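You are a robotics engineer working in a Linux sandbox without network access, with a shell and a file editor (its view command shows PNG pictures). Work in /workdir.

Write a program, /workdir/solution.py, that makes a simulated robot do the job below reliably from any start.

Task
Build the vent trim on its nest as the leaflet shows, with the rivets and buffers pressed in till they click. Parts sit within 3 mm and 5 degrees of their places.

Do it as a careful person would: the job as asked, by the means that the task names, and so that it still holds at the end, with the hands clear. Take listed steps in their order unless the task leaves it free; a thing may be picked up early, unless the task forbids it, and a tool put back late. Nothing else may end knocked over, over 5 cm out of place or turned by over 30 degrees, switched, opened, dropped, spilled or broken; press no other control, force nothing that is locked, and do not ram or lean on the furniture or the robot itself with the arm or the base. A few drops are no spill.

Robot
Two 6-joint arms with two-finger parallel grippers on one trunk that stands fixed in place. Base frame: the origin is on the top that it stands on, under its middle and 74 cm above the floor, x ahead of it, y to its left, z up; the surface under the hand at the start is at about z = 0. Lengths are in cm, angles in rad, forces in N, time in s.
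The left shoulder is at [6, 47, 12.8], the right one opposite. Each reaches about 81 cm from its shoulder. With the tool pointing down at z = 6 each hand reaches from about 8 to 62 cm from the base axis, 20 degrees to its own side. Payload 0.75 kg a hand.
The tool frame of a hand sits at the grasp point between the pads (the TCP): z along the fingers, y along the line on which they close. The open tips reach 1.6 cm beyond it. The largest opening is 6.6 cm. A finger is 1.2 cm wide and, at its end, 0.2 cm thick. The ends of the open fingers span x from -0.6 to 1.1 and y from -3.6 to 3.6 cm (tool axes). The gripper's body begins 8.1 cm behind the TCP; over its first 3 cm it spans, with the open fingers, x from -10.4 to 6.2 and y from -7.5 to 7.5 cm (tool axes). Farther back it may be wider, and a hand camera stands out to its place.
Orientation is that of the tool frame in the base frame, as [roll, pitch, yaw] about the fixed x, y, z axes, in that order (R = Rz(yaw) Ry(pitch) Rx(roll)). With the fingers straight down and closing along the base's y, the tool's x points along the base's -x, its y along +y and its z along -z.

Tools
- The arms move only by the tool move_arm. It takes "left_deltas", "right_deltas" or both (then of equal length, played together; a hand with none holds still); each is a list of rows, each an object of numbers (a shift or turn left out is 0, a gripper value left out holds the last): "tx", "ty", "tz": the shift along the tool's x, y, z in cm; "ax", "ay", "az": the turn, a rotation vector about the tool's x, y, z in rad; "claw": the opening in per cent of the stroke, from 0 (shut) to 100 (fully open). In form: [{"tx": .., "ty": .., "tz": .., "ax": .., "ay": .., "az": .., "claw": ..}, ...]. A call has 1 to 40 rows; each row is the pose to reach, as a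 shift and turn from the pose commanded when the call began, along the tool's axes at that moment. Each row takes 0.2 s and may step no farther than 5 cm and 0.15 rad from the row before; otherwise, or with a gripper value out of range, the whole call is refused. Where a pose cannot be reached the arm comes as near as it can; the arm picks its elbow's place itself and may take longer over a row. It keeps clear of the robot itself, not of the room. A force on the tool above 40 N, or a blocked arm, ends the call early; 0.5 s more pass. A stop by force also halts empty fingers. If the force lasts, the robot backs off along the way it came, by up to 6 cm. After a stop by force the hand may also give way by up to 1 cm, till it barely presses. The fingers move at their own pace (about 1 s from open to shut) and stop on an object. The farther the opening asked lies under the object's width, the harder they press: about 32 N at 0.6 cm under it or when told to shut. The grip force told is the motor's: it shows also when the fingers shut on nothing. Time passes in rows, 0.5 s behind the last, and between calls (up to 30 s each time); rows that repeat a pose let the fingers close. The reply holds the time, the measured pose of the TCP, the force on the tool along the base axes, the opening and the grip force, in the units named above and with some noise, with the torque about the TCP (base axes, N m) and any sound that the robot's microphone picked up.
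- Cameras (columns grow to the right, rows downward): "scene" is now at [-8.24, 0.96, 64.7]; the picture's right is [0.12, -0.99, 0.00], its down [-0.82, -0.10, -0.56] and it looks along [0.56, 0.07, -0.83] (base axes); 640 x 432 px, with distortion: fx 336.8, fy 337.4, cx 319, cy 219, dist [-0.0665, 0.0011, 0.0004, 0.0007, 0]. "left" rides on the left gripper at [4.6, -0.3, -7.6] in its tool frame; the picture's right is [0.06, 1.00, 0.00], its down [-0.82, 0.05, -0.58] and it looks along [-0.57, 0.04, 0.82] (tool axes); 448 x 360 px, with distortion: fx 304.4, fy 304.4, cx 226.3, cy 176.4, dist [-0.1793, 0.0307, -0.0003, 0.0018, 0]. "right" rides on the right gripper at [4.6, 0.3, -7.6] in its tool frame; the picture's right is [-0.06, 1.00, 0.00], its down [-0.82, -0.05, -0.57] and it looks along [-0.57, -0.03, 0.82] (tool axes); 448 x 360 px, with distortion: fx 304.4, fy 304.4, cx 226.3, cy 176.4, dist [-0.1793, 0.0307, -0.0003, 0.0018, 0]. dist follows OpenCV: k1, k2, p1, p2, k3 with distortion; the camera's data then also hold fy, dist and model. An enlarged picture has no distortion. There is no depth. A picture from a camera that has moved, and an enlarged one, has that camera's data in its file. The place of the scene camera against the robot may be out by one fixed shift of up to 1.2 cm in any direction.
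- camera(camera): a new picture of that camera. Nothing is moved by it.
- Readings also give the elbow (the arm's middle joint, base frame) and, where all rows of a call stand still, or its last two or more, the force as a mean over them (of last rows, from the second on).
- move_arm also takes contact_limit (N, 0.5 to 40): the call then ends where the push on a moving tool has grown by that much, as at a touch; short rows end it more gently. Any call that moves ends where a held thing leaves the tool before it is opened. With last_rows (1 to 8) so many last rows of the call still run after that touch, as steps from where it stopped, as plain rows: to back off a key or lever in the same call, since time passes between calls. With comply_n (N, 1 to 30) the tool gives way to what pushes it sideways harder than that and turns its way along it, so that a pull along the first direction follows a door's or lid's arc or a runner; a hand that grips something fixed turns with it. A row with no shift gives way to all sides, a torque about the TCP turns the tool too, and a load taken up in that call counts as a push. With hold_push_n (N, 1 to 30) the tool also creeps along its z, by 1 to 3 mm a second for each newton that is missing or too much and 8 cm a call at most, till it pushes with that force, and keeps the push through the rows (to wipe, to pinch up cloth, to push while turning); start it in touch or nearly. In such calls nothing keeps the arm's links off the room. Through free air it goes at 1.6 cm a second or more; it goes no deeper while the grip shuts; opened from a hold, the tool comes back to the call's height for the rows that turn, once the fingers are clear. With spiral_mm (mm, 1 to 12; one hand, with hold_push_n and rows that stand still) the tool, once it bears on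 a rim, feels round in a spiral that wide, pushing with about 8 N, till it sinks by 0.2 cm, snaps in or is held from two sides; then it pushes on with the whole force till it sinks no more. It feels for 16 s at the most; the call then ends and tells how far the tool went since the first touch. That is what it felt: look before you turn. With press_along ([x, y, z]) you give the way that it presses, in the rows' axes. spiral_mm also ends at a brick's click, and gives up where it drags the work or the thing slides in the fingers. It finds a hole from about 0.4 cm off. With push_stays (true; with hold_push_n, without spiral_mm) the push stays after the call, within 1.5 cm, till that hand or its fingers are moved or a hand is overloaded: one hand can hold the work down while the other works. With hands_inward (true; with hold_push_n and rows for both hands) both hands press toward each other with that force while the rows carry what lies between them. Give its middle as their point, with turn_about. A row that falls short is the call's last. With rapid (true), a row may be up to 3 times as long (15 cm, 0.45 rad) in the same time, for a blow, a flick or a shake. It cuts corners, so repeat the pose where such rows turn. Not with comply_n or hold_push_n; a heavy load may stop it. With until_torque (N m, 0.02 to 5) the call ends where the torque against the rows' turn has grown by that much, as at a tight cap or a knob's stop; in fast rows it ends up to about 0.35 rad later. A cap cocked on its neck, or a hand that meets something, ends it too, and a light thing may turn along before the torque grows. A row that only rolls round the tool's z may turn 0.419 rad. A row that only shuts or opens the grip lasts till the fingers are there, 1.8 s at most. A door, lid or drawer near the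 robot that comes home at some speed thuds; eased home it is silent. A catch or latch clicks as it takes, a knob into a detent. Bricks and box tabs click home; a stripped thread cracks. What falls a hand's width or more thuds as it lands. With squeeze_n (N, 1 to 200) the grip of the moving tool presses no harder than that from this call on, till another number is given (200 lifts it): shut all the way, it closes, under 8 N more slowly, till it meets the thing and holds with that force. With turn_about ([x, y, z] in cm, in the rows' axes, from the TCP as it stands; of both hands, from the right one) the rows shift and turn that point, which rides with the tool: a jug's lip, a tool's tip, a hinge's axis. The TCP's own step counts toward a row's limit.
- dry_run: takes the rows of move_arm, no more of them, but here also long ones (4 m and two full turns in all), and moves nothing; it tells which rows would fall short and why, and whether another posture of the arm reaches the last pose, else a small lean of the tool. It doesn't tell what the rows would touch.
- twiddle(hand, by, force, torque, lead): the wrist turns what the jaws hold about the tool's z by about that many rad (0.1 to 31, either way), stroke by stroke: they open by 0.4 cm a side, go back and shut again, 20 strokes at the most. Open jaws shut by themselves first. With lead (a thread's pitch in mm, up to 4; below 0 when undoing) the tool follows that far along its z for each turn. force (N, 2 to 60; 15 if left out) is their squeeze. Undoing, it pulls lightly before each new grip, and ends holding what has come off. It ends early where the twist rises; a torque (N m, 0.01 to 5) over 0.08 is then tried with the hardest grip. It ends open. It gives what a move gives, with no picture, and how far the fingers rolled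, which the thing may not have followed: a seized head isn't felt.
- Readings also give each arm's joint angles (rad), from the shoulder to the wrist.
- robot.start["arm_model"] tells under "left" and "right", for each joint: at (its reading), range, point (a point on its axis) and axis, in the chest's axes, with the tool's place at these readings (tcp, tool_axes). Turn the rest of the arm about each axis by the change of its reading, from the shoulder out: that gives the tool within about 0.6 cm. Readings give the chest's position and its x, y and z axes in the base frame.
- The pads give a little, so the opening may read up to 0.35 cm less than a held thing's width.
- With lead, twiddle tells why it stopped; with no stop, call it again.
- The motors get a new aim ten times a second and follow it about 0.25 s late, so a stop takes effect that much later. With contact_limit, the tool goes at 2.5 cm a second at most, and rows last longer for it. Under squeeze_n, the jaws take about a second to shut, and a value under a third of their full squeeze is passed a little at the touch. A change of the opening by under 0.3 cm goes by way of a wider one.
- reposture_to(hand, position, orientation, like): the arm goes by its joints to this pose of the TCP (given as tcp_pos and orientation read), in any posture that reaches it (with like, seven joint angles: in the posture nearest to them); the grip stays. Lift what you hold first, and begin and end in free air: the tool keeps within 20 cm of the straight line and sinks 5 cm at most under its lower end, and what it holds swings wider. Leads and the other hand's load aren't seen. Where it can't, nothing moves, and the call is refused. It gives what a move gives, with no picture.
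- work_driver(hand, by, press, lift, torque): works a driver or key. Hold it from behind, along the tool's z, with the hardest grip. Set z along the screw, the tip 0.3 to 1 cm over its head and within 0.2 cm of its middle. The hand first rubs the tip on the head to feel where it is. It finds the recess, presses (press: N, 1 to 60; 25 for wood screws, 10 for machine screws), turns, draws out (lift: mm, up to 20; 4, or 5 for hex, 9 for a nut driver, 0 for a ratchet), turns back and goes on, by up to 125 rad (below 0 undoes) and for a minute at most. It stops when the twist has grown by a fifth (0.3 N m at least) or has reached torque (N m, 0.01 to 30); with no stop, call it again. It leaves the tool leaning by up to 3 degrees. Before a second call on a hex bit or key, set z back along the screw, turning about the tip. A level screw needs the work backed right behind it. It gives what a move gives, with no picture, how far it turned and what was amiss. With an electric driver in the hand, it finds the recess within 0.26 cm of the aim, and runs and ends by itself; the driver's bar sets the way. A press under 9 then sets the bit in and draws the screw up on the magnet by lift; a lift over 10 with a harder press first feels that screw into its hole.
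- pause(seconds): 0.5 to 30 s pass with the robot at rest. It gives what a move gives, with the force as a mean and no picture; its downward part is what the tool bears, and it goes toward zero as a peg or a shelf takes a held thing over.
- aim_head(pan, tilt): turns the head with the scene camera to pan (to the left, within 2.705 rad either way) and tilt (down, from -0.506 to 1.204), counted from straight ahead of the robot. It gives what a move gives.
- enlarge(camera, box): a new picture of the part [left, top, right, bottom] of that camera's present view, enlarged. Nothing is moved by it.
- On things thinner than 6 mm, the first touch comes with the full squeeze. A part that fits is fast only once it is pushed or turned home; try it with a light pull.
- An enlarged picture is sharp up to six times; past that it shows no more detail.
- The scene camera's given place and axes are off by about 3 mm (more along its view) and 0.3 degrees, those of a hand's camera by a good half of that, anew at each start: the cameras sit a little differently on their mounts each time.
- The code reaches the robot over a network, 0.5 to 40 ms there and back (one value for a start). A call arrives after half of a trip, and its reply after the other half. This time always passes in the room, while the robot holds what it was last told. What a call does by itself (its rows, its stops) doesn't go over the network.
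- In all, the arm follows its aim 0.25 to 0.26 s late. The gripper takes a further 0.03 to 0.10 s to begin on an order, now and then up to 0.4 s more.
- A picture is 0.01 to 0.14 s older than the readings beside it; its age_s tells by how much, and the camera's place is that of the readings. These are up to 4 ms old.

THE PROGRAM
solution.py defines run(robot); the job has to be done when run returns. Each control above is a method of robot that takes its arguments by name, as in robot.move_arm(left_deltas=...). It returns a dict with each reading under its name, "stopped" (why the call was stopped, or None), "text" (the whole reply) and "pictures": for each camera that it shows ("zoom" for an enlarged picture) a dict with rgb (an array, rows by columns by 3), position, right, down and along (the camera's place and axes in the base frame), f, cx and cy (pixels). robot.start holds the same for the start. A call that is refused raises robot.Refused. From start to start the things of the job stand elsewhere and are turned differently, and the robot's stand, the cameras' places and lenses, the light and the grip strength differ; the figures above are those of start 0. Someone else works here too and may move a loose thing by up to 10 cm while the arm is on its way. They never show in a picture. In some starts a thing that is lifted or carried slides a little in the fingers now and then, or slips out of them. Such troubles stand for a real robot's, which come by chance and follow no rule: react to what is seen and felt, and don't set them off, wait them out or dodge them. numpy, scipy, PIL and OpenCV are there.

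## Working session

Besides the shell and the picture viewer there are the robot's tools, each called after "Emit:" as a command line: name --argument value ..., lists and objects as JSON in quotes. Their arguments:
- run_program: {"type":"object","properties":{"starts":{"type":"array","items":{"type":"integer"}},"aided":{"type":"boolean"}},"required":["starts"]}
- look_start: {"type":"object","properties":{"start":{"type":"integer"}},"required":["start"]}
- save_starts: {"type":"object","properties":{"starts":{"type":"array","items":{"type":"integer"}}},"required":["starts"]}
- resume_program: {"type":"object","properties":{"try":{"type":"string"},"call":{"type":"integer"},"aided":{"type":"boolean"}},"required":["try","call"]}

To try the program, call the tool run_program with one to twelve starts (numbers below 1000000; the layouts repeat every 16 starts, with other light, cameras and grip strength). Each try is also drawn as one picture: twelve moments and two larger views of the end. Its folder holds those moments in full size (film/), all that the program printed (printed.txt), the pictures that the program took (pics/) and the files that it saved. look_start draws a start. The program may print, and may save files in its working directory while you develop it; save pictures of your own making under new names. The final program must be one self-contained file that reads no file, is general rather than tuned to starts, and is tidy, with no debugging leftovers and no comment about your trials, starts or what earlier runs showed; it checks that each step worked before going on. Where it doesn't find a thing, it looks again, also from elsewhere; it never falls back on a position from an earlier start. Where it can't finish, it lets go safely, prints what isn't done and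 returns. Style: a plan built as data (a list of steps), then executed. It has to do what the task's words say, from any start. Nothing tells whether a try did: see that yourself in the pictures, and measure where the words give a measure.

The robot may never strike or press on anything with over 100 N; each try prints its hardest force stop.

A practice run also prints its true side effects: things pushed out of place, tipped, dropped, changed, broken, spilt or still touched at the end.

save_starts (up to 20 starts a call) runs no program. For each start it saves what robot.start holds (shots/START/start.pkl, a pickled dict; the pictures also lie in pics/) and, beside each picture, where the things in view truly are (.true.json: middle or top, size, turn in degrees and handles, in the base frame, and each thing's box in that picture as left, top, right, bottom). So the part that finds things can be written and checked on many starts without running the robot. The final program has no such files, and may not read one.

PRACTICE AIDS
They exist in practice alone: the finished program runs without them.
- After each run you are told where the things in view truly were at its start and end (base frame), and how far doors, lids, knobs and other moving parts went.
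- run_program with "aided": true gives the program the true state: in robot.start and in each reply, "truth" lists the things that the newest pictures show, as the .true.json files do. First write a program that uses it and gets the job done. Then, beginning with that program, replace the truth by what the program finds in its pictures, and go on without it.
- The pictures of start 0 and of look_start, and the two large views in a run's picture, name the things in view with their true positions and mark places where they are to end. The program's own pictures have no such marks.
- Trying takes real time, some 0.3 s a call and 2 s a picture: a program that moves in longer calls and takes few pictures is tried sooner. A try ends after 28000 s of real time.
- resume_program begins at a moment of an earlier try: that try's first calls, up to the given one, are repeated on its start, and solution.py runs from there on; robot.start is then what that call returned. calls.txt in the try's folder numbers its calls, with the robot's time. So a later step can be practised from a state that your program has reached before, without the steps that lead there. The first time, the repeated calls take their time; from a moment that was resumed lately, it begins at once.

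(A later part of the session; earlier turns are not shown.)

```bash
cd /workdir/dev; cat src/d_vision.py src/e_belief.py
```

```text
# ------------------------------------------------------------------ fitting shapes to pictures

Fit = namedtuple("Fit", "twist information support seen surprise")


class Picture:
    """A picture with its lens model; points are given in the camera's frame."""

    def __init__(self, data):
        self.rgb = np.asarray(data["rgb"], np.float32)
        self.size = np.array(self.rgb.shape[1::-1])
        self.focal = np.array([data["f"], data.get("fy", data["f"])])
        self.centre = np.array([data["cx"], data["cy"]])
        self.distortion = np.array(data.get("dist", np.zeros(5)), float)
        left, _, right = np.linalg.svd(np.c_[data["right"], data["down"], data["along"]])
        self.read_pose = shift(*data["position"])
        self.read_pose[:3, :3] = left @ right

    def project(self, points):
        flat = points[..., :2] / np.maximum(points[..., 2:], 1e-3)
        square = np.minimum((flat ** 2).sum(-1, keepdims=True), 2.5)
        k1, k2, p1, p2 = self.distortion[:4]
        scale = 1 + k1 * square + k2 * square ** 2 + 2 * flat.clip(-2, 2) @ [[p2], [p1]]
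        return (flat * scale + square * [p2, p1]) * self.focal + self.centre

    def rays(self, pixels):
        flat = ((np.array(pixels, float) - self.centre) / self.focal).reshape(-1, 1, 2)
        flat = (cv2.undistortPoints(flat, np.eye(3), self.distortion) if len(flat) else flat).reshape(-1, 2)
        return np.c_[flat, np.ones(len(flat))]

    def on_level(self, camera, pixels, level):
        """Where the rays through pixels meet a level plane, for a camera at that pose."""
        rays = self.rays(pixels) @ camera[:3, :3].T
        return camera[:3, 3] + rays * (level - camera[Z, 3]) / np.minimum(rays[:, 2:], -0.01)

    def shows(self, pixels, border=4):
        return ((pixels > border) & (pixels < self.size - 1 - border)).all(-1)

    @cached_property
    def smooth(self):
        return cv2.GaussianBlur(self.rgb, (0, 0), 0.9)

    @cached_property
    def grain(self):
        """The brightness slope that noise alone gives."""
        return 0.15 + 1.5 * np.median(np.abs(self.smooth[:, 2:] - self.smooth[:, :-2])[::3, ::3]) / 2

    @cached_property
    def edge_map(self):
        """Thin sharp edges; the two channels hold twice the angle of their normal."""
        def slopes(image):
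            return (cv2.Sobel(image, -1, 1, 0) + 1j * cv2.Sobel(image, -1, 0, 1)) / 8

        fine = (slopes(self.smooth) ** 2).mean(-1)
        wide = np.abs((slopes(cv2.GaussianBlur(self.rgb, (0, 0), 3.0)) ** 2).mean(-1))
        slope = np.sqrt(fine)
        strength = (np.abs(slope) - 1.15 * np.sqrt(wide)) / self.grain
        thin = cv2.Canny(np.int16(50 * slope.real), np.int16(50 * slope.imag),
                         75 * self.grain, 125 * self.grain, L2gradient=True) > 0
        edges = thin * np.clip(strength / 2.5 - 0.2, 0, 1) * fine / (np.abs(fine) + 1e-9)
        return np.dstack([edges.real, edges.imag]).astype(np.float32)

    def nearest_edges(self, pixels, normals, reach):
        """Offset along each normal to the best edge within reach, and how clear that edge is."""
        steps = np.arange(-np.ceil(reach.max()) - 6, np.ceil(reach.max()) + 7)
        lines = pixels[:, None] + steps[:, None] * normals[:, None]
        along = normals[:, None, ::-1] * [1, -1]
        profiles = [sample(self.smooth, lines + side * along) for side in (-1.5, 0, 1.5)]
        profile, drift = np.mean(profiles, 0), length(profiles[2] - profiles[0])[:, 5:-5] / (3 * np.sqrt(3))
        slope = length(profile[:, 5:-3] - profile[:, 3:-5]) / (2 * np.sqrt(3))
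        wide = length(profile[:, 8:] - profile[:, :-8]) / (8 * np.sqrt(3))
        before, peak, after = slope[:, :-2], slope[:, 1:-1], slope[:, 2:]
        aligned = (peak > before) & (peak >= after) & (drift < 0.5 * peak + 0.5 * self.grain)
        strength = aligned * np.maximum(peak - 1.15 * wide[:, 1:-1], 0) / self.grain
        offset = steps[5:-5] + 0.5 * (after - before) / np.maximum(2 * peak - before - after, 1e-6)
        merit = np.sqrt(strength) * np.exp(-(offset / reach[:, None]) ** 2)
        best = np.arange(len(pixels)), merit.argmax(1)
        return offset[best].clip(steps[0], steps[-1]), np.clip(strength[best] / 1.2 - 0.4, 0, 1)


def sample(image, pixels):
    return cv2.remap(image, pixels.astype(np.float32), None, cv2.INTER_LINEAR, borderMode=cv2.BORDER_REPLICATE)


class Contour:
    """The visible outline of a shape in a picture, and how a small twist of the shape moves it."""
    MOST_POINTS = 450

    def __init__(self, picture, shape, pose, hidden=None):
        eye = np.linalg.inv(pose)[:3, 3]
        point, tangent, outward, weight = shape.outline(eye)
        keep = np.flatnonzero(picture.shows(picture.project(apply(pose, point))))
        stride = max(1, round(len(keep) / self.MOST_POINTS))
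        keep = keep[::stride]
        clear = point[keep] + 0.06 * outward[keep] + 0.25 * unit(eye - point[keep])
        keep = keep[~shape.hides(clear, eye)]
        if hidden:
            keep = keep[~hidden(apply(pose, point[keep]))]
        point, tangent, outward, self.weight = point[keep], tangent[keep], outward[keep], weight[keep]
        self.seen = self.weight.sum() * stride * EDGE_STEP
        self.pixels = picture.project(apply(pose, point))
        moves = [tangent, outward, *np.eye(3), *[np.cross(axis, point) for axis in np.eye(3)]]
        flows = np.stack([picture.project(apply(pose, point + 1e-3 * move)) - self.pixels for move in moves], -1) * 1e3
        self.normals, self.flow = unit(flows[:, ::-1, 0] * [1, -1]), flows[..., 2:]
        self.slope = np.einsum("ni,nij->nj", self.normals, self.flow)
        self.noise = np.hypot(0.45, 0.018 * picture.focal[0] / length(eye - point))
        silhouette = np.abs(((eye - point) * outward).sum(1)) < 1e-6
        self.swell = silhouette * np.sign((flows[..., 1] * self.normals).sum(1)) * 1.5 * self.noise

    def stiffness(self):
        """The mean square of the outline's shift in pixels, as a quadratic form of the twist."""
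        return self.slope.T @ (self.weight[:, None] * self.slope) / self.weight.sum()

    def importance(self):
        """Weights that favour edges of a rare direction, such as the ends of a long part."""
        common = self.normals.T @ (self.weight[:, None] * self.normals) / self.weight.sum()
        rarity = (self.normals @ np.linalg.inv(common + 0.05 * np.eye(2)) * self.normals).sum(1)
        return self.weight * rarity / (self.weight @ rarity)


def rough_twist(picture, contour, spread):
    """The twist within the spread that lays the contour on edges best, by an annealed random search."""
    random = np.random.default_rng(0)
    prior, stiffness = np.linalg.inv(spread), contour.stiffness()
    few = slice(None, None, 1 + len(contour.pixels) // 250)
    pixels, flow, weight = contour.pixels[few], contour.flow[few], contour.importance()[few]
    angle = 2 * heading(contour.normals[few])
    wanted = np.c_[np.cos(angle), np.sin(angle)].astype(np.float32)
    finest = max(1.3, 1.3 * np.median(contour.noise))
    widest = np.clip(0.3 * np.sqrt(np.trace(stiffness @ spread)), finest, 3 * finest + 3)
    twists = random.normal(size=(1500, 6)) @ np.linalg.cholesky(spread).T * np.linspace(0, 1.8, 1500)[:, None] ** 0.5
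    for blur in np.geomspace(widest, finest, 4):
        field = cv2.GaussianBlur(picture.edge_map, (0, 0), blur) * np.float32(2.5 * blur)
        for step in (0.8, 0.5, 0.3):
            places = pixels + (twists @ flow.reshape(-1, 6).T).reshape(len(twists), -1, 2)
            match = np.einsum("tni,ni->tn", sample(field, places), wanted).clip(0, 1) @ weight / weight.sum()
            best = twists[np.argsort(0.004 * ((twists @ prior) * twists).sum(1) - match)[:40]]
            scatter = np.linalg.cholesky(np.linalg.inv(4 * prior + stiffness / (step * blur) ** 2))
            twists = np.r_[best, np.repeat(best, 7, 0) + random.normal(size=(280, 6)) @ scatter.T]
    return twists[0]


def fit_shape(picture, shape, pose, spread, hidden):
    """Fits a shape, expected at a pose in the camera's frame with a covariance, to the picture.

    Glare and rounded edges make an outline swell or shrink; that is fitted too, as a seventh unknown.
    """
    state, prior = np.zeros(7), block_diag(np.linalg.inv(spread), 1.0)
    contour = Contour(picture, shape, pose, hidden)
    if len(contour.pixels) >= 15 and np.trace(contour.stiffness() @ spread) > np.median(contour.noise) ** 2:
        state[:6] = rough_twist(picture, contour, spread)
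    for reach in (5.0, 3.5, 3.0):
        contour = Contour(picture, shape, pose @ from_twist(state[:6]), hidden)
        if len(contour.pixels) < 15:
            return Fit(state[:6], np.zeros((6, 6)), 0.0, 0.0, 0.0)
        offset, clarity = picture.nearest_edges(contour.pixels, contour.normals, reach * contour.noise)
        offset, slope = offset - contour.swell * state[6], np.c_[contour.slope, contour.swell]
        independent = np.clip(contour.seen / 0.6, 4, 12) / contour.weight.sum()
        for _ in range(4):
            agreement = clarity * np.exp(-(offset / (0.8 * reach * contour.noise)) ** 2)
            weighted = slope.T * (independent * contour.weight * agreement / contour.noise ** 2)
            certainty = weighted @ slope + prior
            step = np.linalg.solve(certainty, weighted @ offset - prior @ state)
            state, offset = state + step, offset - slope @ step
    twist, prior = state[:6], prior[:6, :6]
    information = np.linalg.inv(np.linalg.inv(certainty)[:6, :6]) - prior
    support = np.average(agreement, weights=contour.weight * contour.importance())
    return Fit(twist, information, support, contour.seen, twist @ prior @ twist)


def sweep(picture, camera, kind, rest, centre, reach, count, mask=True):
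    """The best poses for a thing that rests, turned any way, within reach of a centre.

    The picture's edges and the shape's outline are both cast on a level plane and correlated.
    """
    shape = kind.shape
    points = apply(rest, shape.edges[:, 0])
    radius, level = length(points[:, :2]).max(), centre[Z] + 0.8 * points[:, Z].max()
    cell = max(0.08, radius / 40, np.max(reach) / 150)
    inner = int((radius + 2) / cell)
    outer = inner + np.ceil(np.broadcast_to(reach, 2) / cell).astype(int)

    def cast(pixels, normals, weights, half):
        places = picture.on_level(camera, pixels, level) - centre
        steps = picture.on_level(camera, pixels + normals[:, ::-1] * [1, -1], level) - centre - places
        cells = np.rint(places[:, :2] / cell).astype(int)
        keep = (np.abs(cells) <= half).all(1)
        angle, amount = 2 * heading(steps), weights * length(steps) / cell
        grid = np.zeros((*(2 * np.broadcast_to(half, 2) + 1), 2), np.float32)
        np.add.at(grid, tuple((cells[keep] + half).T), (np.c_[np.cos(angle), np.sin(angle)] * amount[:, None])[keep])
        return grid

    rows, columns = np.nonzero(picture.edge_map.any(-1) & mask)
    places = picture.on_level(camera, np.c_[columns, rows], level)
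    keep = (np.abs(places - centre)[:, :2] < outer * cell).all(1)
    rows, columns = rows[keep], columns[keep]
    edges = picture.edge_map[rows, columns]
    normals = np.c_[np.cos(heading(edges) / 2), np.sin(heading(edges) / 2)]
    field = 3 * cv2.GaussianBlur(cast(np.c_[columns, rows], normals, length(edges), outer), (0, 0), 1.1)
    field /= np.maximum(length(field), 1)[..., None]
    found = []
    alike = len(kind.symmetries) if abs(rest[Z, Z]) > 0.99 else 1
    for yaw in np.arange(0, 2 * np.pi / alike, 2.2 * cell / radius):
        pose = shift(*centre) @ turn(Z, yaw) @ rest
        contour = Contour(picture, shape, between(camera, pose))
        if len(contour.pixels) >= 15:
            template = cast(contour.pixels, contour.normals, contour.importance(), inner)
            scores = cv2.matchTemplate(field, template / length(template).sum(), cv2.TM_CCORR)
            best = np.unravel_index(scores.argmax(), scores.shape)
            found.append((scores[best], shift(*(best - outer + inner) * cell) @ pose))
    poses = []
    for score, pose in sorted(found, key=lambda item: -item[0]):
        corners = apply(pose, shape.corners)
        if all(length(corners - apply(other, shape.corners)).max() > 10 * cell for _, other in poses):
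            poses.append((score, pose))
    return poses[:count]
# ------------------------------------------------------------------ what is known, and how well


class Belief:
    """A Kalman filter over all unknown errors. A frame is anything with pose() and unknowns()."""

    def __init__(self):
        self.mean, self.covariance = np.zeros(0), np.zeros((0, 0))

    def add(self, sigma):
        first = len(self.mean)
        self.mean = np.r_[self.mean, np.zeros(len(sigma))]
        self.covariance = block_diag(self.covariance, np.diag(np.square(sigma)))
        return np.arange(first, len(self.mean))

    def relate(self, base, frame):
        """The frame's pose in the base frame, and its twist for a change of each unknown."""
        poses = base.pose(), frame.pose()
        pose, slope = between(*poses), np.zeros((6, len(self.mean)))
        for which, moved in enumerate((base, frame)):
            for i in moved.unknowns():
                self.mean[i] += 1e-3
                nudged = (moved.pose(), poses[1]) if which == 0 else (poses[0], moved.pose())
                self.mean[i] -= 1e-3
                change = between(pose, between(*nudged))
                spin = (change - change.T)[[2, 0, 1], [1, 2, 0]] / 2
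                slope[:, i] += np.r_[change[:3, 3], spin] * 1e3
        return pose, slope

    def spread(self, slope):
        return slope @ self.covariance @ slope.T

    def update(self, slope, spread, fit):
        """Takes in a fit that was made with this spread as its prior."""
        gain = self.covariance @ slope.T @ np.linalg.inv(spread)
        remaining = np.linalg.inv(np.linalg.inv(spread) + fit.information)
        self.mean += gain @ fit.twist
        self.covariance -= gain @ (spread - remaining) @ gain.T
        self.covariance = (self.covariance + self.covariance.T) / 2

    def redefine(self, index, slope):
        """Makes these unknowns zero-mean errors that follow the present ones by the given slope."""
        change = np.eye(len(self.mean))
        change[index] = slope
        self.mean[index], self.covariance = 0, change @ self.covariance @ change.T

    def loosen(self, index, covariance):
        self.covariance[np.ix_(index, index)] += covariance

    def fade(self, index, kept, sigma):
        self.mean[index] *= kept
        self.covariance[index] *= kept
        self.covariance[:, index] *= kept
        self.loosen(index, np.diag(np.square(sigma)) * (1 - kept ** 2))


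class Frame:
    """A frame given by a function for its pose and the unknowns which that function reads."""

    def __init__(self, pose, index=()):
        self.pose, self.index = pose, index

    def unknowns(self):
        return self.index


TABLE = Frame(shift)


class Body:
    """A thing whose pose is followed; it rests on the table, on another body or in a hand."""

    def __init__(self, belief):
        self.belief, self.index = belief, belief.add(np.zeros(6))
        self.kind, self.shape, self.parent, self.anchor = None, None, TABLE, np.eye(4)

    def local_pose(self):
        return self.anchor @ from_twist(self.belief.mean[self.index])

    def pose(self):
        return self.parent.pose() @ self.local_pose()

    def centre(self):
        return apply(self.pose(), self.shape.corners).mean(0)

    def unknowns(self):
        return [*self.parent.unknowns(), *self.index]

    def set(self, kind, local_pose, parent=TABLE):
        self.kind, self.shape, self.parent, self.anchor = kind, kind.shape, parent, local_pose
        self.belief.redefine(self.index, 0)

    def hand_to(self, parent):
        self.anchor, slope = self.belief.relate(parent, self)
        self.parent = parent
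        self.belief.redefine(self.index, slope)

    def fold(self):
        self.anchor = self.local_pose()
        self.belief.mean[self.index] = 0

    def leeway(self, sigma):
        """The covariance of its twist for shifts and turns of these sizes along its parent's axes.

        A turn counts as the way that it moves the body's far end.
        """
        turned = self.local_pose()[:3, :3]
        axes = block_diag(turned, turned / length(self.shape.corners).max())
        return axes.T @ np.diag(np.square(sigma)) @ axes

    def loosen(self, sigma):
        self.belief.loosen(self.index, self.leeway(sigma))
```

```bash
cd /workdir/dev; cat src/f_arm.py src/g_cell.py src/h_routes.py
```

```text
# ------------------------------------------------------------------ moving an arm

STROKE = 6.6
FLEX = [0.02] * 3 + [0.001] * 3
COMPLIANCE = np.array([3.0, 2.85, 3.0, 9.0, 7.5, 9.0]) / 1e5      # rad per N cm
FRICTION = np.array([5.0, 2.6, 6.0, 1.6, 2.0, 4.5]) / 1e3         # lag of each joint, in rad
FRICTION_BY_LOAD = np.array([0, 1.35, 0, 0, 0, 0]) / 1e5          # more lag, in rad per N cm


class Trouble(Exception):
    """A step did not go as planned."""


def gravity_torque(side, joints):
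    """The torque that the arm's own weight puts on each joint, in N cm."""
    frames = joint_frames(side, joints)
    shoulder, elbow, wrist, tool = (frames[i][:3, 3] for i in (1, 2, 3, 5))
    centres = np.array([(shoulder + 2 * elbow) / 3, (elbow + wrist) / 2, (wrist + tool) / 2])
    return np.array([np.cross(centres[first:] - frame[:3, 3], -7.85 * UP).sum(0) @ frame[:3, axis]
                     for frame, axis, first in zip(frames, JOINT_AXES, (0, 0, 1, 2, 2, 2))])


def moved_balls(pose, balls):
    centres = apply(pose, balls[:, :3])
    return np.concatenate([centres, np.broadcast_to(balls[:, 3:], centres.shape[:-1] + (1,))], -1)


class Arm:
    """An arm as a frame: pose() is where its tool truly is, which the readings only come near."""

    def __init__(self, cell, side):
        self.cell, self.belief, self.side = cell, cell.belief, side
        self.zeros = self.belief.add([0.025, 0.012, 0.012, 0.06, 0.06, 0.06])
        self.base = self.belief.add([0.7, 0.7, 0.4])
        self.flex = self.belief.add(FLEX)
        self.mount = self.belief.add([0.2] * 3 + [0.004] * 3)
        self.read(cell.robot.start)
        self.camera_seat = between(self.read_pose, cell.lenses[side].read_pose)
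        self.command = shift(z=0.6) @ self.read_pose
        self.friction, self.sag = FRICTION.copy(), np.zeros(6)      # both are refined with every move
        self.held, self.held_width = None, 0.0

    def read(self, reply):
        roll, pitch, yaw = reply[self.side + "_orientation"]
        self.read_pose = shift(*reply[self.side + "_tcp_pos"]) @ turn(Z, yaw) @ turn(Y, pitch) @ turn(X, roll)
        self.joints = joints_for(self.side, self.read_pose)
        self.width = reply[self.side + "_width"]

    def unknowns(self):
        return [*self.zeros, *self.base, *self.flex]

    def pose(self):
        errors = self.belief.mean
        return (shift(*errors[self.base]) @ tool_pose(self.side, self.joints + errors[self.zeros])
                @ from_twist(errors[self.flex]))

    def tip(self):
        return self.pose() @ TIP

    def joints_at(self, tips):
        """The joint readings at which the fingertips truly have these poses."""
        errors = self.belief.mean
        poses = shift(*-errors[self.base]) @ tips @ np.linalg.inv(from_twist(errors[self.flex]) @ TIP)
        return joints_for(self.side, poses) - errors[self.zeros]

    def link_balls(self, joints):
        frames = joint_frames(self.side, joints)
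        upper = np.array([(ELBOW_OFFSET * share ** 3, 0, UPPER_ARM * share, 4.2) for share in (0.7, 0.85, 1)])
        fore = np.array([(0, 0, FOREARM * share, 4.0) for share in np.arange(1, 7) / 7])
        return np.concatenate([moved_balls(frames[1], upper), moved_balls(frames[2], fore)], -2)

    def balls(self):
        hand = moved_balls(self.pose(), np.r_[HAND_BALLS, finger_balls(round(self.width, 1))[::3]])
        return np.r_[self.link_balls(self.joints), hand]

    def aim(self, joints, trend=0.0, push=0.0):
        """The pose to command so that joints which move this way stop at these angles, pushing down so hard."""
        torque = gravity_torque(self.side, joints)
        if push:
            true = joints + self.belief.mean[self.zeros]
            torque += push * tool_jacobian(self.side, true, (tool_pose(self.side, true) @ TIP)[:3, 3])[Z]
        lag = trend * (self.friction + FRICTION_BY_LOAD * np.abs(torque))
        return tool_pose(self.side, joints + lag + self.sag - COMPLIANCE * torque)

    def send(self, commands, opening=None):
        for first in range(0, len(commands), 40):
            batch = commands[first:first + 40]
            rows = [dict(zip(("tx", "ty", "tz", "ax", "ay", "az"), to_twist(between(self.command, pose)).tolist()))
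                    for pose in batch]
            if opening is not None:
                rows[0]["claw"] = float(np.clip(100 * opening / STROKE, 0, 100))
            reply = self.cell.act("move_arm", **{self.side + "_deltas": rows})
            self.command = batch[-1]
            if reply["stopped"]:
                self.synchronise()
                raise Trouble(reply["stopped"])

    def follow(self, tips, pushes=0.0, opening=None):
        """Takes the fingertips through poses, one to a row. The last row eases off, so that no joint creeps on."""
        commands, last, trend = [self.command], self.joints, np.zeros(6)
        for joints, push in zip(self.joints_at(tips), np.broadcast_to(pushes, len(tips))):
            if np.isnan(joints).any():
                raise Trouble("a pose is out of reach")
            trend, last = np.clip(trend + (joints - last) / 1e-3, -1, 1), joints
            commands += list(straight(commands[-1], self.aim(joints, trend, push), 4.8, 0.14))
        travelled = length(tips[-1, :3, 3] - self.tip()[:3, 3]) / 15 + length(last - self.joints)
        self.belief.fade(self.flex, np.exp(-travelled ** 2), FLEX)
        self.send([*commands[1:], commands[-1], self.aim(last, 0.0, push)], opening)
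        if not np.any(pushes):
            short = np.clip(last - self.joints, -0.006, 0.006) * (np.abs(trend) == 1)
            self.friction, self.sag = self.friction + 0.08 * trend * short, self.sag + 0.2 * short

    def slide(self, tip, pace=1.0, opening=None):
        """A straight move of the fingertips; pace is the step for each row."""
        self.follow(straight(self.tip(), tip, pace, 0.08 * pace, eased=True), opening=opening)

    def settle(self, tip, within=0.12, opening=None):
        """A straight move, repeated until the fingertips are truly there."""
        for _ in range(4):
            self.slide(tip, opening=opening)
            if length(between(self.tip(), tip)[:3, 3]) < within:
                break

    def synchronise(self):
        """Rows count from the commanded pose, which is not told; a move to a given pose makes it known."""
        pose = self.command = self.aim(self.joints)
        angles = np.array([np.arctan2(pose[Z, Y], pose[Z, Z]), -np.arcsin(pose[Z, X]), heading(pose[:, X])])
        self.cell.act("reposture_to", hand=self.side, position=pose[:3, 3].tolist(), orientation=angles.tolist())

    def grip(self, opening):
        self.send([self.command], opening)


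def straight(start, end, step, turn_step, eased=False):
    """Poses from start (left out) to end."""
    twist = to_twist(between(start, end))
    count = int(max(length(twist[:3]) / step, length(twist[3:]) / turn_step) + 1)
    shares = ease(count) if eased else np.arange(1, count + 1) / count
    return np.array([start @ from_twist(twist * share) for share in shares])


def ease(count):
    """Shares of a way, for at least count steps, that begin and end gently."""
    steps = np.r_[0.3, np.ones(max(count - 1, 0)), 0.5, 0.2]
    return np.cumsum(steps) / steps.sum()
# ------------------------------------------------------------------ the work cell

JITTER = np.diag([0.012] * 3 + [0.0008] * 3) ** 2
RESTING = [0.4, 0.4, 0.01, 0.01, 0.01, 0.4]         # how a thing may have slid on its support
ASKEW = [0.3, 0.3, 0.3, 0.5, 0.5, 0.5]              # how it may have slipped or tipped
SEEN, WELL_SEEN = 0.5, 0.75                         # shares of an outline that the picture bears out
BENCH = np.array([65.0, 43.0])                      # half the bench's length and depth, about the nest

POLE_BALLS = np.array([(0, 0, -1, 6.0), (0, 0, 5, 4.5)] + [(-0.25 * z, 0, z, 3.8) for z in range(10, 50, 5)])
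FOOT_BALLS = np.array([(0, 0, 2, 7.5), (0, 0, 11, 7.0), (0, 0, 17, 5.0), (-11, 0, 2, 8.0)]
                      + [(8 * np.cos(a), 8 * np.sin(a), 0, 2.4) for a in np.arange(20) * np.pi / 10])
STAND_BALLS = np.concatenate([POLE_BALLS] + [FOOT_BALLS + [x, y, 0, 0] for x, y, _ in SHOULDER.values()])


class View:
    """A fresh picture as a frame; it holds until an arm moves."""

    def __init__(self, cell, camera, picture):
        self.cell, self.camera, self.picture, self.arm = cell, camera, picture, cell.arms.get(camera)
        self.errors = self.arm.mount if self.arm else cell.scene_errors

    def unknowns(self):
        return [*(self.arm.unknowns() if self.arm else ()), *self.errors]

    def pose(self):
        error = from_twist(self.cell.belief.mean[self.errors])
        if self.arm:
            return self.arm.pose() @ self.arm.camera_seat @ error
        return self.picture.read_pose @ error

    def pixels(self, points):
        return self.picture.project(apply(np.linalg.inv(self.pose()), points))

    def hidden(self, points, ignore=None):
        """Which points, in the base frame, lie behind the robot or a known thing."""
        eye = self.pose()[:3, 3]
        rays = unit(eye - points)
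        solids = [(body.pose(), body.shape) for body in self.cell.bodies if body is not ignore]
        balls = [STAND_BALLS]
        for arm in self.cell.arms.values():
            solids.append((arm.pose(), finger_shape(round(arm.width, 1), grown=0.08)))
            balls.append(arm.link_balls(arm.joints))
            if arm is not self.arm:
                balls.append(moved_balls(arm.pose(), HAND_BALLS))
        balls = np.concatenate(balls)
        depth = rays @ (eye - balls[:, :3]).T
        hidden = ((length(eye - balls[:, :3]) ** 2 - depth ** 2 < balls[:, 3] ** 2)
                  & (depth > 0) & (depth < length(eye - points)[:, None] + balls[:, 3] / 2)).any(1)
        for pose, shape in solids:
            inward = np.linalg.inv(pose)
            hidden[~hidden] = shape.hides(apply(inward, (points + 0.25 * rays)[~hidden]), apply(inward, eye)[0])
        return hidden

    def bare(self, level):
        """A mask of the pixels that should show the bare bench or, at its level, the bare nest."""
        pixels = np.stack(np.meshgrid(*[np.arange(2, size, 4) for size in self.picture.size]), -1)
        points = self.picture.on_level(self.pose(), pixels.reshape(-1, 2), level)
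        local = apply(np.linalg.inv(self.cell.known(NEST)[0].pose()), points)
        bare = NEST.shape.inside(local - 0.1 * UP) if level else (np.abs(local[:, :2]) < BENCH - 1.5).all(1)
        bare[bare] = ~self.hidden(points[bare])
        bare = cv2.erode(np.uint8(bare).reshape(pixels.shape[:2]), np.ones((3, 3)))
        return cv2.resize(bare, self.picture.size, interpolation=cv2.INTER_NEAREST) > 0


class Cell:
    """The robot and everything it knows about its surroundings."""

    def __init__(self, robot):
        self.robot, self.belief, self.heard, self.last_seen = robot, Belief(), "", None
        self.bodies, self.fitted, self.failures = [], [], []        # failures: where a part could not be had
        self.lenses = {camera: Picture(data) for camera, data in robot.start["pictures"].items()}
        self.scene_errors = self.belief.add([0.7] * 3 + [0.005] * 3)
        self.arms = {side: Arm(self, side) for side in SHOULDER}
        self.spare = Body(self.belief)

    def act(self, control, **arguments):
        try:
            reply = getattr(self.robot, control)(**arguments)
        except self.robot.Refused as refusal:
            raise Trouble(str(refusal)) from refusal
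        for arm in self.arms.values():
            arm.read(reply)
        self.heard += reply["text"]
        return reply

    def known(self, kind):
        return [body for body in self.bodies if body.kind is kind]

    def loose(self, kind):
        return [body for body in self.known(kind) if body not in self.fitted]

    def forget(self, body):
        self.bodies.remove(body)
        self.last_seen = body.centre()

    def doubt(self, body):
        return sum(length(place - body.centre()) < 1 for place in self.failures)

    def remember(self):
        return self.belief.mean.copy(), self.belief.covariance.copy(), [body.anchor for body in self.bodies]

    def recall(self, memory):
        self.belief.mean, self.belief.covariance = memory[0].copy(), memory[1].copy()
        for body, anchor in zip(self.bodies, memory[2]):
            body.anchor = anchor

    def other(self, arm):
        return next(other for other in self.arms.values() if other is not arm)

    # Looking

    def outlook(self, camera):
        """What a camera would see now, without taking a picture."""
        return View(self, camera, self.lenses[camera])

    def look(self, camera, points=None, margin=1.0):
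        """A picture; with points, one enlarged to show those of them that are in view."""
        if points is None:
            return self.view(camera, Picture(self.robot.camera(camera=camera)["pictures"][camera]))
        outlook = self.outlook(camera)
        size = outlook.picture.size
        pixels = outlook.pixels(points).clip(0, size)
        border = margin * outlook.picture.focal[0] / length(points - outlook.pose()[:3, 3]).min()
        share = np.clip(((np.ptp(pixels, axis=0) + 2 * border) / size).max(), 1 / 6, 1)
        if share > 0.85:
            return self.look(camera)
        return self.enlarge(camera, (pixels.min(0) + pixels.max(0)) / 2, share)

    def enlarge(self, camera, centre, share):
        size = self.lenses[camera].size
        corner = np.clip(centre - share * size / 2, 0, size - share * size)
        frame = np.rint(np.r_[corner, corner + share * size]).astype(int).tolist()
        return self.view(camera, Picture(self.robot.enlarge(camera=camera, box=frame)["pictures"]["zoom"]))

    def view(self, camera, picture):
        """A hand's picture also tells where the arm has crept to since its last reading."""
        view = View(self, camera, picture)
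        if view.arm:
            view.arm.joints = joints_for(camera, view.picture.read_pose @ np.linalg.inv(view.arm.camera_seat))
        return view

    def fit(self, view, body, leeway=None):
        """Fits a body to a view. Returns the fit and a function that takes it into the belief."""
        pose, slope = self.belief.relate(view, body)
        extra = np.zeros((6, 6)) if leeway is None else body.leeway(leeway)
        spread, camera = self.belief.spread(slope) + extra + JITTER, view.pose()
        fit = fit_shape(view.picture, body.shape, pose, spread, lambda points: view.hidden(apply(camera, points), body))

        def accept():
            self.belief.loosen(body.index, extra)
            self.belief.update(slope, spread, fit)
            body.fold()

        return fit, accept

    def observe(self, view, body, leeway=None):
        """Updates the belief from a view of a body, which may have moved by the leeway."""
        fit, accept = self.fit(view, body)
        if leeway is not None and fit.seen and (fit.support < WELL_SEEN or fit.surprise > 12):
            loose, accept_loose = self.fit(view, body, leeway)
            if loose.support > fit.support + 0.08 or fit.surprise > 12:
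                fit, accept = loose, accept_loose
        if fit.support > SEEN and fit.surprise < 30:
            accept()
        return fit

    def in_sight(self, camera, body):
        """The points of a body's outline that a camera can see."""
        outlook, pose = self.outlook(camera), body.pose()
        points = apply(pose, body.shape.outline(between(pose, outlook.pose())[:3, 3])[0][::4])
        points = points[outlook.picture.shows(outlook.pixels(points))]
        return points[~outlook.hidden(points, body)]

    def track(self, body, cameras, leeway=None, beside=None):
        """Looks at a body with each camera that can see it; returns how well each bore it out."""
        supports = []
        for camera in cameras:
            points = self.in_sight(camera, body)
            if len(points) >= 10:
                view = self.look(camera, points, 1.2 if beside is None else 2.0)
                if beside is not None:
                    self.observe(view, beside)
                fit = self.observe(view, body, leeway)
                if fit.seen:
                    supports.append(fit.support)
        return supports

    # Keeping clear

    def clearance(self, arm, ignore=()):
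        """A function for the least gap between sets of balls and everything but the arm itself."""
        things = [body for body in self.bodies if body.kind is not LEAFLET and body not in (arm.held, *ignore)]
        cloud = np.concatenate([apply(body.pose(), body.shape.cloud) for body in things])
        tree = cKDTree(cloud, balanced_tree=False)
        other = self.other(arm)
        others = STAND_BALLS if other in ignore else np.r_[STAND_BALLS, other.balls() + [0, 0, 0, 2.0]]
        bench = np.linalg.inv(self.known(NEST)[0].pose())
        boards = [body.shape.planes[0] @ np.linalg.inv(body.pose()) for body in self.known(LEAFLET)]

        def gap(balls):
            if len(balls) > 100:
                return np.concatenate([gap(some) for some in np.array_split(balls, 1 + len(balls) // 100)])
            centres, radii = balls[..., :3].reshape(-1, 3), balls[..., 3].ravel()
            distance = np.minimum(centres[:, Z], BENCH[X] - apply(bench, centres)[:, X])
            distance = np.minimum(distance, (cdist(centres, others[:, :3]) - others[:, 3]).min(1))
            for planes in boards:
                distance = np.minimum(distance, (centres @ planes[:, :3].T + planes[:, 3]).max(1) - 0.3)
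            low = centres[:, Z] - radii < cloud[:, Z].max() + 1.5
            distance[low] = np.minimum(distance[low], tree.query(centres[low], eps=0.1, distance_upper_bound=6)[0])
            return (distance - radii).reshape(balls.shape[:-1]).min(-1)

        return gap
# ------------------------------------------------------------------ choosing poses and routes


def tip_pose(numbers):
    """A fingertip pose from x, y, z, yaw, sideways lean and lean (above zero with the camera up)."""
    x, y, z, yaw, sideways, lean = np.moveaxis(np.asarray(numbers, float), -1, 0)
    return shift(x, y, z) @ turn(Z, yaw) @ turn(X, sideways) @ turn(Y, np.pi + lean)


def tip_numbers(pose):
    angles = (np.arctan2(-pose[..., X, Y], pose[..., Y, Y]), np.arcsin(pose[..., Z, Y].clip(-1, 1)), lean_of(pose))
    return np.concatenate([pose[..., :3, 3], np.stack(angles, -1)], -1)


def lean_of(pose):
    return np.arctan2(pose[..., Z, X], -pose[..., Z, Z])


def arm_balls(arm, tips, opening, loaded=True):
    """The balls that fill the arm, its hand and its load at each fingertip pose."""
    hand = [HAND_BALLS + [0, 0, 0, 0.3], finger_balls(round(opening, 1))]
    if arm.held and loaded:
        cloud = apply(arm.held.local_pose(), arm.held.shape.sparse_cloud)
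        hand.append(np.c_[cloud, np.full(len(cloud), 0.3)])
    return np.concatenate([arm.link_balls(arm.joints_at(tips)),
                           moved_balls(tips @ np.linalg.inv(TIP), np.concatenate(hand))], -2)


def strain(arm, tips):
    """How awkward fingertip poses are for the arm; infinite where it cannot take them."""
    margin = joint_margin(arm.joints_at(tips))
    return np.where(margin > 0.06, 0.1 / np.maximum(margin, 0.06), np.inf)


def crowding(arm, gap, tips, opening, least):
    """How close fingertip poses bring the arm to things; infinite under the least gap."""
    gaps = gap(arm_balls(arm, tips, opening, loaded=False))
    return np.where(gaps > least, 0.05 / np.maximum(gaps - least + 0.05, 0.05), np.inf)


def route(arm, goal, opening):
    """Fingertip poses, one to a row, that lead clear of everything to the goal, as low as may be."""
    gap, random = arm.cell.clearance(arm), np.random.default_rng(0)
    start, end = tip_numbers(arm.tip()), tip_numbers(goal)
    by_joints = tool_pose(arm.side, np.linspace(arm.joints, arm.joints_at(goal), 30))
    turned = np.unwrap(np.r_[start[3], tip_numbers(by_joints)[:, 3]])[-1]
    end[3] += 2 * np.pi * np.round((turned - end[3]) / (2 * np.pi))
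    share = np.linspace(0, 1, 121)[:, None]
    ends = np.minimum(gap(arm_balls(arm, tip_pose([start, end]), opening)) - 0.15, 1.2)
    least = np.interp(share[::3, 0], [0, 0.25, 0.75, 1], [ends[0], 1.2, 1.2, ends[1]])
    margin = min(0.03, joint_margin(arm.joints) - 0.01)
    for attempt in range(1500):
        bends = np.zeros((2, 6))
        bends[:, Z] = 1.5 * attempt
        if attempt > 5:
            bends = random.normal(size=(2, 6)) * [14, 14, 12, 1.0, 0.25, 0.6] * min(0.3 + attempt / 200, 1.6)
            bends[:, Z] = np.abs(bends[:, Z]) + 2
        numbers = start + share * (end - start) + 4 * share * (1 - share) * (bends[0] + share * (bends[1] - bends[0]))
        tips = tip_pose(numbers)
        joints = arm.joints_at(tips)
        if joint_margin(joints).min() < margin or np.abs(np.diff(joints, axis=0)).max() > 0.2:
            continue
        if (gap(arm_balls(arm, tips[::3], opening)) > least).all():
            steps = np.diff(numbers, axis=0)
            effort = np.r_[0, np.cumsum(np.max([length(steps[:, :3]) / 3.6, length(steps[:, 3:]) / 0.125,
                                                np.abs(np.diff(joints, axis=0)).max(1) / 0.2], 0))]
            shares = np.interp(ease(int(effort[-1]) + 1) * effort[-1], effort, share[:, 0])
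            return tip_pose(np.transpose([np.interp(shares, share[:, 0], column) for column in numbers.T]))
    raise Trouble("there is no clear route")


def travel(arm, goal, opening=None):
    arm.follow(route(arm, goal, max(arm.width, opening or 0)), opening=opening)


def park(arm):
    """Takes the hand up beside the work, from where its camera still sees the nest."""
    nest = arm.cell.known(NEST)[0].pose()
    y = np.clip(SHOULDER[arm.side][Y], nest[Y, 3] - BENCH[X] + 18, None)
    goal = tip_pose([27, y, 24, heading(nest[:3, 3] - [27, y, 0]), 0, -0.25])
    if length(to_twist(between(arm.tip(), goal))) > 2:
        travel(arm, goal, None if arm.held else STROKE)


def viewpoints(arm, point, distance, least):
    """Clear fingertip poses from which the hand's camera looks at a point."""
    turns = tip_pose([(0, 0, 0, yaw, sideways, lean) for yaw in np.arange(12) * np.pi / 6
                      for sideways in (-0.35, 0, 0.35) for lean in (-0.3, 0.1, 0.5)])
    aim = between(TIP, arm.camera_seat) @ [0, -0.2 * distance, distance, 1]
    tips = shift(*(point - (turns @ aim)[:, :3]).T) @ turns
    tips = tips[strain(arm, tips) < 0.6]
    return tips[np.isfinite(crowding(arm, arm.cell.clearance(arm), tips, STROKE, least))] if len(tips) else tips
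```

```bash
cd /workdir/dev; cat src/i_survey.py src/j_grasps.py
```

```text
# ------------------------------------------------------------------ finding things

LARGE = (HOLDER, CARRIER, RIM)
SMALL = (BAR, LONG_VANE, SHORT_VANE, BUFFER, RIVET)
FOUND = 0.62                                        # the support asked of a thing that is seen anew
LEAST_PATCH = 1.2                                   # the length of stray edges that is worth a look

Patch = namedtuple("Patch", "points size weight")


def missing(cell, kinds):
    return [kind for kind in kinds if len(cell.known(kind)) < kind.count]


def collides(cell, kind, pose):
    """Whether a thing at this pose would lie inside a known one."""
    points = apply(pose, kind.shape.cloud[::1 + len(kind.shape.cloud) // 300])
    return any(body.shape.inside(apply(np.linalg.inv(body.pose()), points)).mean() > 0.1 for body in cell.bodies)


def adopt(cell, view, guesses, leeways=(RESTING,)):
    """Takes the best of some guesses (kind, pose) as a new body, if the view bears it out."""
    body, options = cell.spare, []
    for kind, pose in guesses:
        for doubt, leeway in enumerate(leeways):
            body.set(kind, pose)
            fit = cell.fit(view, body, leeway)[0]
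            support = fit.support - 0.12 * doubt
            if support > FOUND and fit.seen > 2 * length(kind.shape.corners).max():
                if kind is LEAFLET or not collides(cell, kind, pose @ from_twist(fit.twist)):
                    options.append(((support - SEEN) * np.sqrt(fit.seen), support, kind, pose, leeway))
            if not 0.35 < fit.support < 0.8:
                break
    if not options:
        return None
    _, body.support, kind, pose, leeway = max(options, key=lambda option: option[0])
    body.set(kind, pose)
    cell.fit(view, body, leeway)[1]()
    cell.bodies.append(body)
    cell.spare = Body(cell.belief)
    return body


def find_large(cell, view, kind):
    for _, pose in sweep(view.picture, view.pose(), kind, np.eye(4), np.array([34.0, 0, 0]), (38, 66), 6):
        close = cell.look(view.camera, apply(pose, kind.shape.corners), 2.5)
        poses = sweep(close.picture, close.pose(), kind, np.eye(4), pose[:3, 3], 2.5, 2)
        if adopt(cell, close, [(kind, pose) for _, pose in poses], (RESTING, ASKEW)):
            return


def find_leaflet(cell, view):
    """The leaflet stands somewhere behind the nest and faces it."""
    nest = cell.known(NEST)[0].pose()
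    poses = []
    for x, y, yaw in product((-5, 0, 5), (14, 18, 22), (-0.1, 0.1)):
        cell.spare.set(LEAFLET, nest @ shift(x, y) @ turn(Z, yaw))
        fit, _ = cell.fit(view, cell.spare, [2.0, 1.5, 0.01, 0.01, 0.01, 2.5])
        poses.append(cell.spare.pose() @ from_twist(fit.twist))
    adopt(cell, view, [(LEAFLET, pose) for pose in poses])


def stray_edges(view, level):
    """Rows of (x, y, z, length) for the edges on a level that no known thing explains."""
    strength, camera = length(view.picture.edge_map), view.pose()
    rows, columns = np.nonzero((strength > 0.3) & view.bare(level))
    points = view.picture.on_level(camera, np.c_[columns, rows], level + 0.6)
    return np.c_[points, strength[rows, columns] * length(points - camera[:3, 3]) / view.picture.focal[0]]


def clusters(marks):
    """Groups weighted points that lie close together, the strongest group first."""
    if not len(marks):
        return []
    cells = tuple(((marks[:, :2] - marks[:, :2].min(0)) / 0.25).astype(int).T)
    grid = np.zeros(np.max(cells, 1) + 1, bool)
    grid[cells] = True
    labels = ndimage.label(ndimage.binary_dilation(grid), np.ones((3, 3)))[0][cells]
    groups = [marks[labels == label] for label in np.flatnonzero(np.bincount(labels, marks[:, 3]) > LEAST_PATCH)]
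    return sorted((Patch(group[:, :3], length(np.ptp(group[:, :2], axis=0)), group[:, 3].sum()) for group in groups),
                  key=lambda patch: -patch.weight)


def identify(cell, camera, patch, level):
    """Looks closely at a patch and adopts the parts that lie in it."""
    view = cell.look(camera, patch.points, 2.0)
    centre = np.r_[(patch.points.min(0) + patch.points.max(0))[:2] / 2, level]
    reach = np.ptp(patch.points[:, :2], axis=0) / 2 + 0.8
    pixels = view.pixels(patch.points).clip(0, view.picture.size - 1).astype(int)
    for _ in range(6):
        bare = view.bare(level)
        left = patch.points[bare[pixels[:, 1], pixels[:, 0]]]
        if len(left) * patch.weight < LEAST_PATCH * len(patch.points) / 2:
            return
        size, guesses = length(np.ptp(left, axis=0)), []
        for kind in SMALL:
            if length(kind.shape.high - kind.shape.low) < 2 * size + 2:
                found = [option for rest in kind.rests
                         for option in sweep(view.picture, view.pose(), kind, rest, centre, reach, 2, bare)]
                best = sorted(found, key=lambda option: -option[0])[:4 if kind.round else 2]
                guesses += [(kind, pose) for score, pose in best if score > 0.25]
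        if not adopt(cell, view, guesses, (RESTING, ASKEW)):
            return


def scan(cell, camera, level=0.0):
    """Searches all that a camera sees for the things that are missing."""
    if missing(cell, LARGE):
        view = cell.look(camera)
        for kind in missing(cell, LARGE):
            find_large(cell, view, kind)
    if missing(cell, SMALL):
        tiles = 3 if camera == "scene" else 2
        views = [cell.enlarge(camera, (np.array(tile) + 0.5) / tiles * cell.lenses[camera].size, 1.04 / tiles)
                 for tile in product(range(tiles), repeat=2)]
        for patch in clusters(np.concatenate([stray_edges(view, level) for view in views]))[:25]:
            identify(cell, camera, patch, level)


def calibrate_fingers(cell, view):
    """The open fingers show how the camera sits on the hand."""
    pose, slope = cell.belief.relate(view, view.arm)
    spread = cell.belief.spread(slope) + 9 * JITTER
    fit = fit_shape(view.picture, finger_shape(STROKE, sections=2), pose, spread, None)
    if fit.support > SEEN:
        cell.belief.update(slope, spread, fit)


def study(cell, view, marks):
    """Fits the marks to a hand's picture, the clearest first; returns how well each was borne out."""
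    cell.belief.fade(view.arm.flex, 0.0, FLEX)
    calibrate_fingers(cell, view)
    near = [body for body in marks if length(between(view.pose(), body.pose())[:3, 3]) < 45]
    sights = {body: len(cell.in_sight(view.camera, body)) / (3 if body.kind is NEST else 1) for body in near}
    return [cell.observe(view, body).support for body in sorted(near, key=sights.get, reverse=True) if sights[body] > 60]


def calibrate(cell, arm):
    """Looks at the large things from widely different postures, which shows the arm's errors."""
    marks = [body for body in cell.bodies if body.kind is not LEAFLET and not body.kind.round]
    spots = [apply(body.pose(), [x, 0, 0])[0] for body in marks if body.kind in (NEST, *LARGE)
             for x in ((-11, 11) if body.kind is NEST else (0,))]
    tips = np.concatenate([viewpoints(arm, spot, 23, 3.5) for spot in spots])
    joints, visited = arm.joints_at(tips) * [1.5, 1, 1, 1, 1, 0.4], [arm.joints * [1.5, 1, 1, 1, 1, 0.4]]
    chosen = []
    for _ in range(7):
        chosen.append(cdist(joints, visited).min(1).argmax())
        visited.append(joints[chosen[-1]])
    pictures = []
    for tip in sorted(tips[chosen], key=lambda tip: arm.joints_at(tip)[5]):
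        with suppress(Trouble):
            travel(arm, tip, STROKE)
            pictures.append(cell.look(arm.side).picture)
    joints, before, outcomes = arm.joints, cell.remember(), []
    for first in range(len(pictures)):              # a false match in the first picture would spoil the rest
        cell.recall(before)
        supports = [support for picture in pictures[first:] + pictures[:first]
                    for support in study(cell, cell.view(arm.side, picture), marks)]
        outcomes.append((np.mean(supports), cell.remember()))
        best = sorted(support for support, _ in outcomes)[-2:]
        if len(best) == 2 and best[0] > max(0.68, best[1] - 0.02):
            break
    cell.recall(max(outcomes, key=lambda outcome: outcome[0], default=(0, before))[1])
    cell.belief.fade(arm.flex, 0.0, FLEX)
    arm.joints = joints


def survey(cell):
    find_large(cell, cell.look("scene"), NEST)
    if missing(cell, [NEST]):
        raise Trouble("the nest is not to be seen")
    cell.fitted += cell.known(NEST)
    for arm in cell.arms.values():
        park(arm)
        arm.synchronise()
    cell.track(cell.known(NEST)[0], ["scene"])
    find_leaflet(cell, cell.look("scene"))
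    scan(cell, "scene")
    for arm in cell.arms.values():
        calibrate(cell, arm)
        park(arm)
# ------------------------------------------------------------------ choosing grasps

HOVER = 3.5                                         # height from which a hand comes straight down
SPARE = 0.7                                         # how much wider than a part the fingers open

Move = namedtuple("Move", "cost body arm grasp width spot")         # without a spot, the part goes to its seat


def squared(kind, pose):
    """A round part's pose, rolled about its axis so that its y lies level."""
    if not kind.round:
        return pose
    return shift(*pose[:3, 3]) @ turn(Z, heading(pose[:3, Z])) @ turn(Y, tilt_of(pose))


def awkwardness(kind, tips, seating):
    """How ill fingertip poses suit a part. A stud is set with the camera low, so that it sees the stem."""
    lean, sideways = lean_of(tips), np.abs(tips[..., Z, Y])
    low, best, high = (-1.15, -0.7, -0.45) if seating and kind.round else (-0.9, 0.0, 0.74)
    return np.where((lean > low) & (lean < high) & (sideways < max(0.06, sideways.min() + 0.03)),
                    (lean - best) ** 2 + sideways, np.inf)


def access_costs(arm, gap, width, tips, costs=0.0):
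    """Adds what it costs to come down to fingertip poses. Without gap, only reach and the bench count."""
    costs = costs + np.where(apply(tips @ np.linalg.inv(TIP), HAND_BALLS[:, :3])[..., Z].min(-1) > 2.7, 0, np.inf)
    for lift in (0, HOVER):
        keep = np.isfinite(costs)
        costs[keep] += strain(arm, shift(z=lift) @ tips[keep]) / 2
    for lift, spare, least in ((0, SPARE, 0.06), (HOVER, 2 * SPARE, 0.6)):
        keep = np.isfinite(costs)
        if gap and keep.any():
            costs[keep] += crowding(arm, gap, shift(z=lift) @ tips[keep], width + spare, least)
    return costs


def grasp_costs(arms, gaps, kind, grip, poses, seating=False, usable=(True, True)):
    """The cost for each arm, each pose of a part and each grasp of a grip."""
    tips = poses[:, None] @ grip.poses
    costs = awkwardness(kind, tips, seating)
    return np.array([access_costs(arm, gap, grip.width, tips, np.where(use, costs, np.inf))
                     for arm, gap, use in zip(arms, gaps, usable)])


def release_poses(kind, seat):
    """The poses in which a part is let go at its seat; a stud then still stands proud."""
    return seat @ shift(z=PROUD * kind.round) @ kind.symmetries


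def free_spots(shape, rest, gap):
    """Places on the bench with room around them, as poses of a shape that lies there in a given way."""
    x, y, yaw = np.reshape(np.meshgrid(np.arange(8, 52, 4), np.arange(-44, 48, 4), np.arange(12) * np.pi / 6), (3, -1))
    spots = shift(x, y) @ turn(Z, yaw) @ rest
    points = apply(spots, shape.sparse_cloud)
    points[..., Z] = 3.1
    return spots[gap(np.concatenate([points, np.full(points.shape[:2] + (1,), 3.0)], -1)) > 0]


def laid(kind, spots):
    """The poses in which a part is let go at free spots; a stud is then held level."""
    return spots @ between(kind.rests[0], resting(kind.shape, np.pi / 2)) if kind.round else spots


class Planner:
    """Weighs the ways to bring one part to a seat."""

    def __init__(self, cell, body, seat):
        self.cell, self.body, self.kind, self.seat = cell, body, body.kind, seat
        self.arms = list(cell.arms.values())
        self.gaps = [cell.clearance(arm, [body, *self.arms]) for arm in self.arms]
        self.here = squared(body.kind, body.pose()) @ body.kind.symmetries
        self.seating = self.costs(body.kind.grips[0], release_poses(body.kind, seat), seating=True).min(1)

    def costs(self, grip, poses, roughly=False, **options):
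        return grasp_costs(self.arms, [None, None] if roughly else self.gaps, self.kind, grip, poses, **options)

    def move(self, grip, taking, putting, spot=None):
        """The cheapest move; after a failure, chance has a say, so that the same is not tried again."""
        luck = np.random.default_rng(len(self.cell.failures)).random(taking.shape)
        costs = taking + putting[:, None] + self.cell.doubt(self.body) * (2 + luck)
        i, j, k = np.unravel_index(costs.argmin(), costs.shape)
        grasp = between(self.body.pose(), self.here[j] @ grip.poses[k])
        return Move(costs.min(), self.body, self.arms[i], grasp, grip.width, spot)

    def direct(self):
        grip = self.kind.grips[0]
        return self.move(grip, self.costs(grip, self.here), self.seating)

    def staged(self, grip):
        """Moves to free spots from where the part can be seated."""
        taking, spots = self.costs(grip, self.here), free_spots(self.kind.shape, self.kind.rests[0], self.gaps[0])
        extra = 0.5 if grip is self.kind.grips[0] else 1.5
        for roughly, keep in ((True, 80), (False, 5)):
            if len(spots):
                putting = self.costs(grip, laid(self.kind, spots), roughly, usable=np.isfinite(taking).any(1))
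                again = self.costs(self.kind.grips[0], spots, roughly, usable=np.isfinite(self.seating))
                detour = length(spots[:, :2, 3] - self.seat[:2, 3]) + length(spots[:, :2, 3] - self.here[0, :2, 3])
                putting += ((1.5 * again + self.seating[:, None]).min((0, 2)) + detour / 200 + extra)[:, None]
                totals = (putting + taking.min(1)[:, None]).min((0, 2))
                best = np.argsort(totals)[:min(keep, np.isfinite(totals).sum())]
                spots, putting = spots[best], putting[:, best]
        return [self.move(grip, taking, putting[:, i], spot) for i, spot in enumerate(spots)]


def plan_move(cell, bodies, seat):
    """The best move that brings one of the parts to the seat, or nearer to it."""
    planners = [Planner(cell, body, seat) for body in bodies]
    moves = [planner.direct() for planner in planners]
    for grip in bodies[0].kind.grips:
        if min(move.cost for move in moves) > 4:
            moves += [move for planner in planners for move in planner.staged(grip)]
    best = min(moves, key=lambda move: move.cost)
    if not np.isfinite(best.cost):
        raise Trouble(f"no hand can bring the {best.body.kind.name} to its place")
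    return best
```

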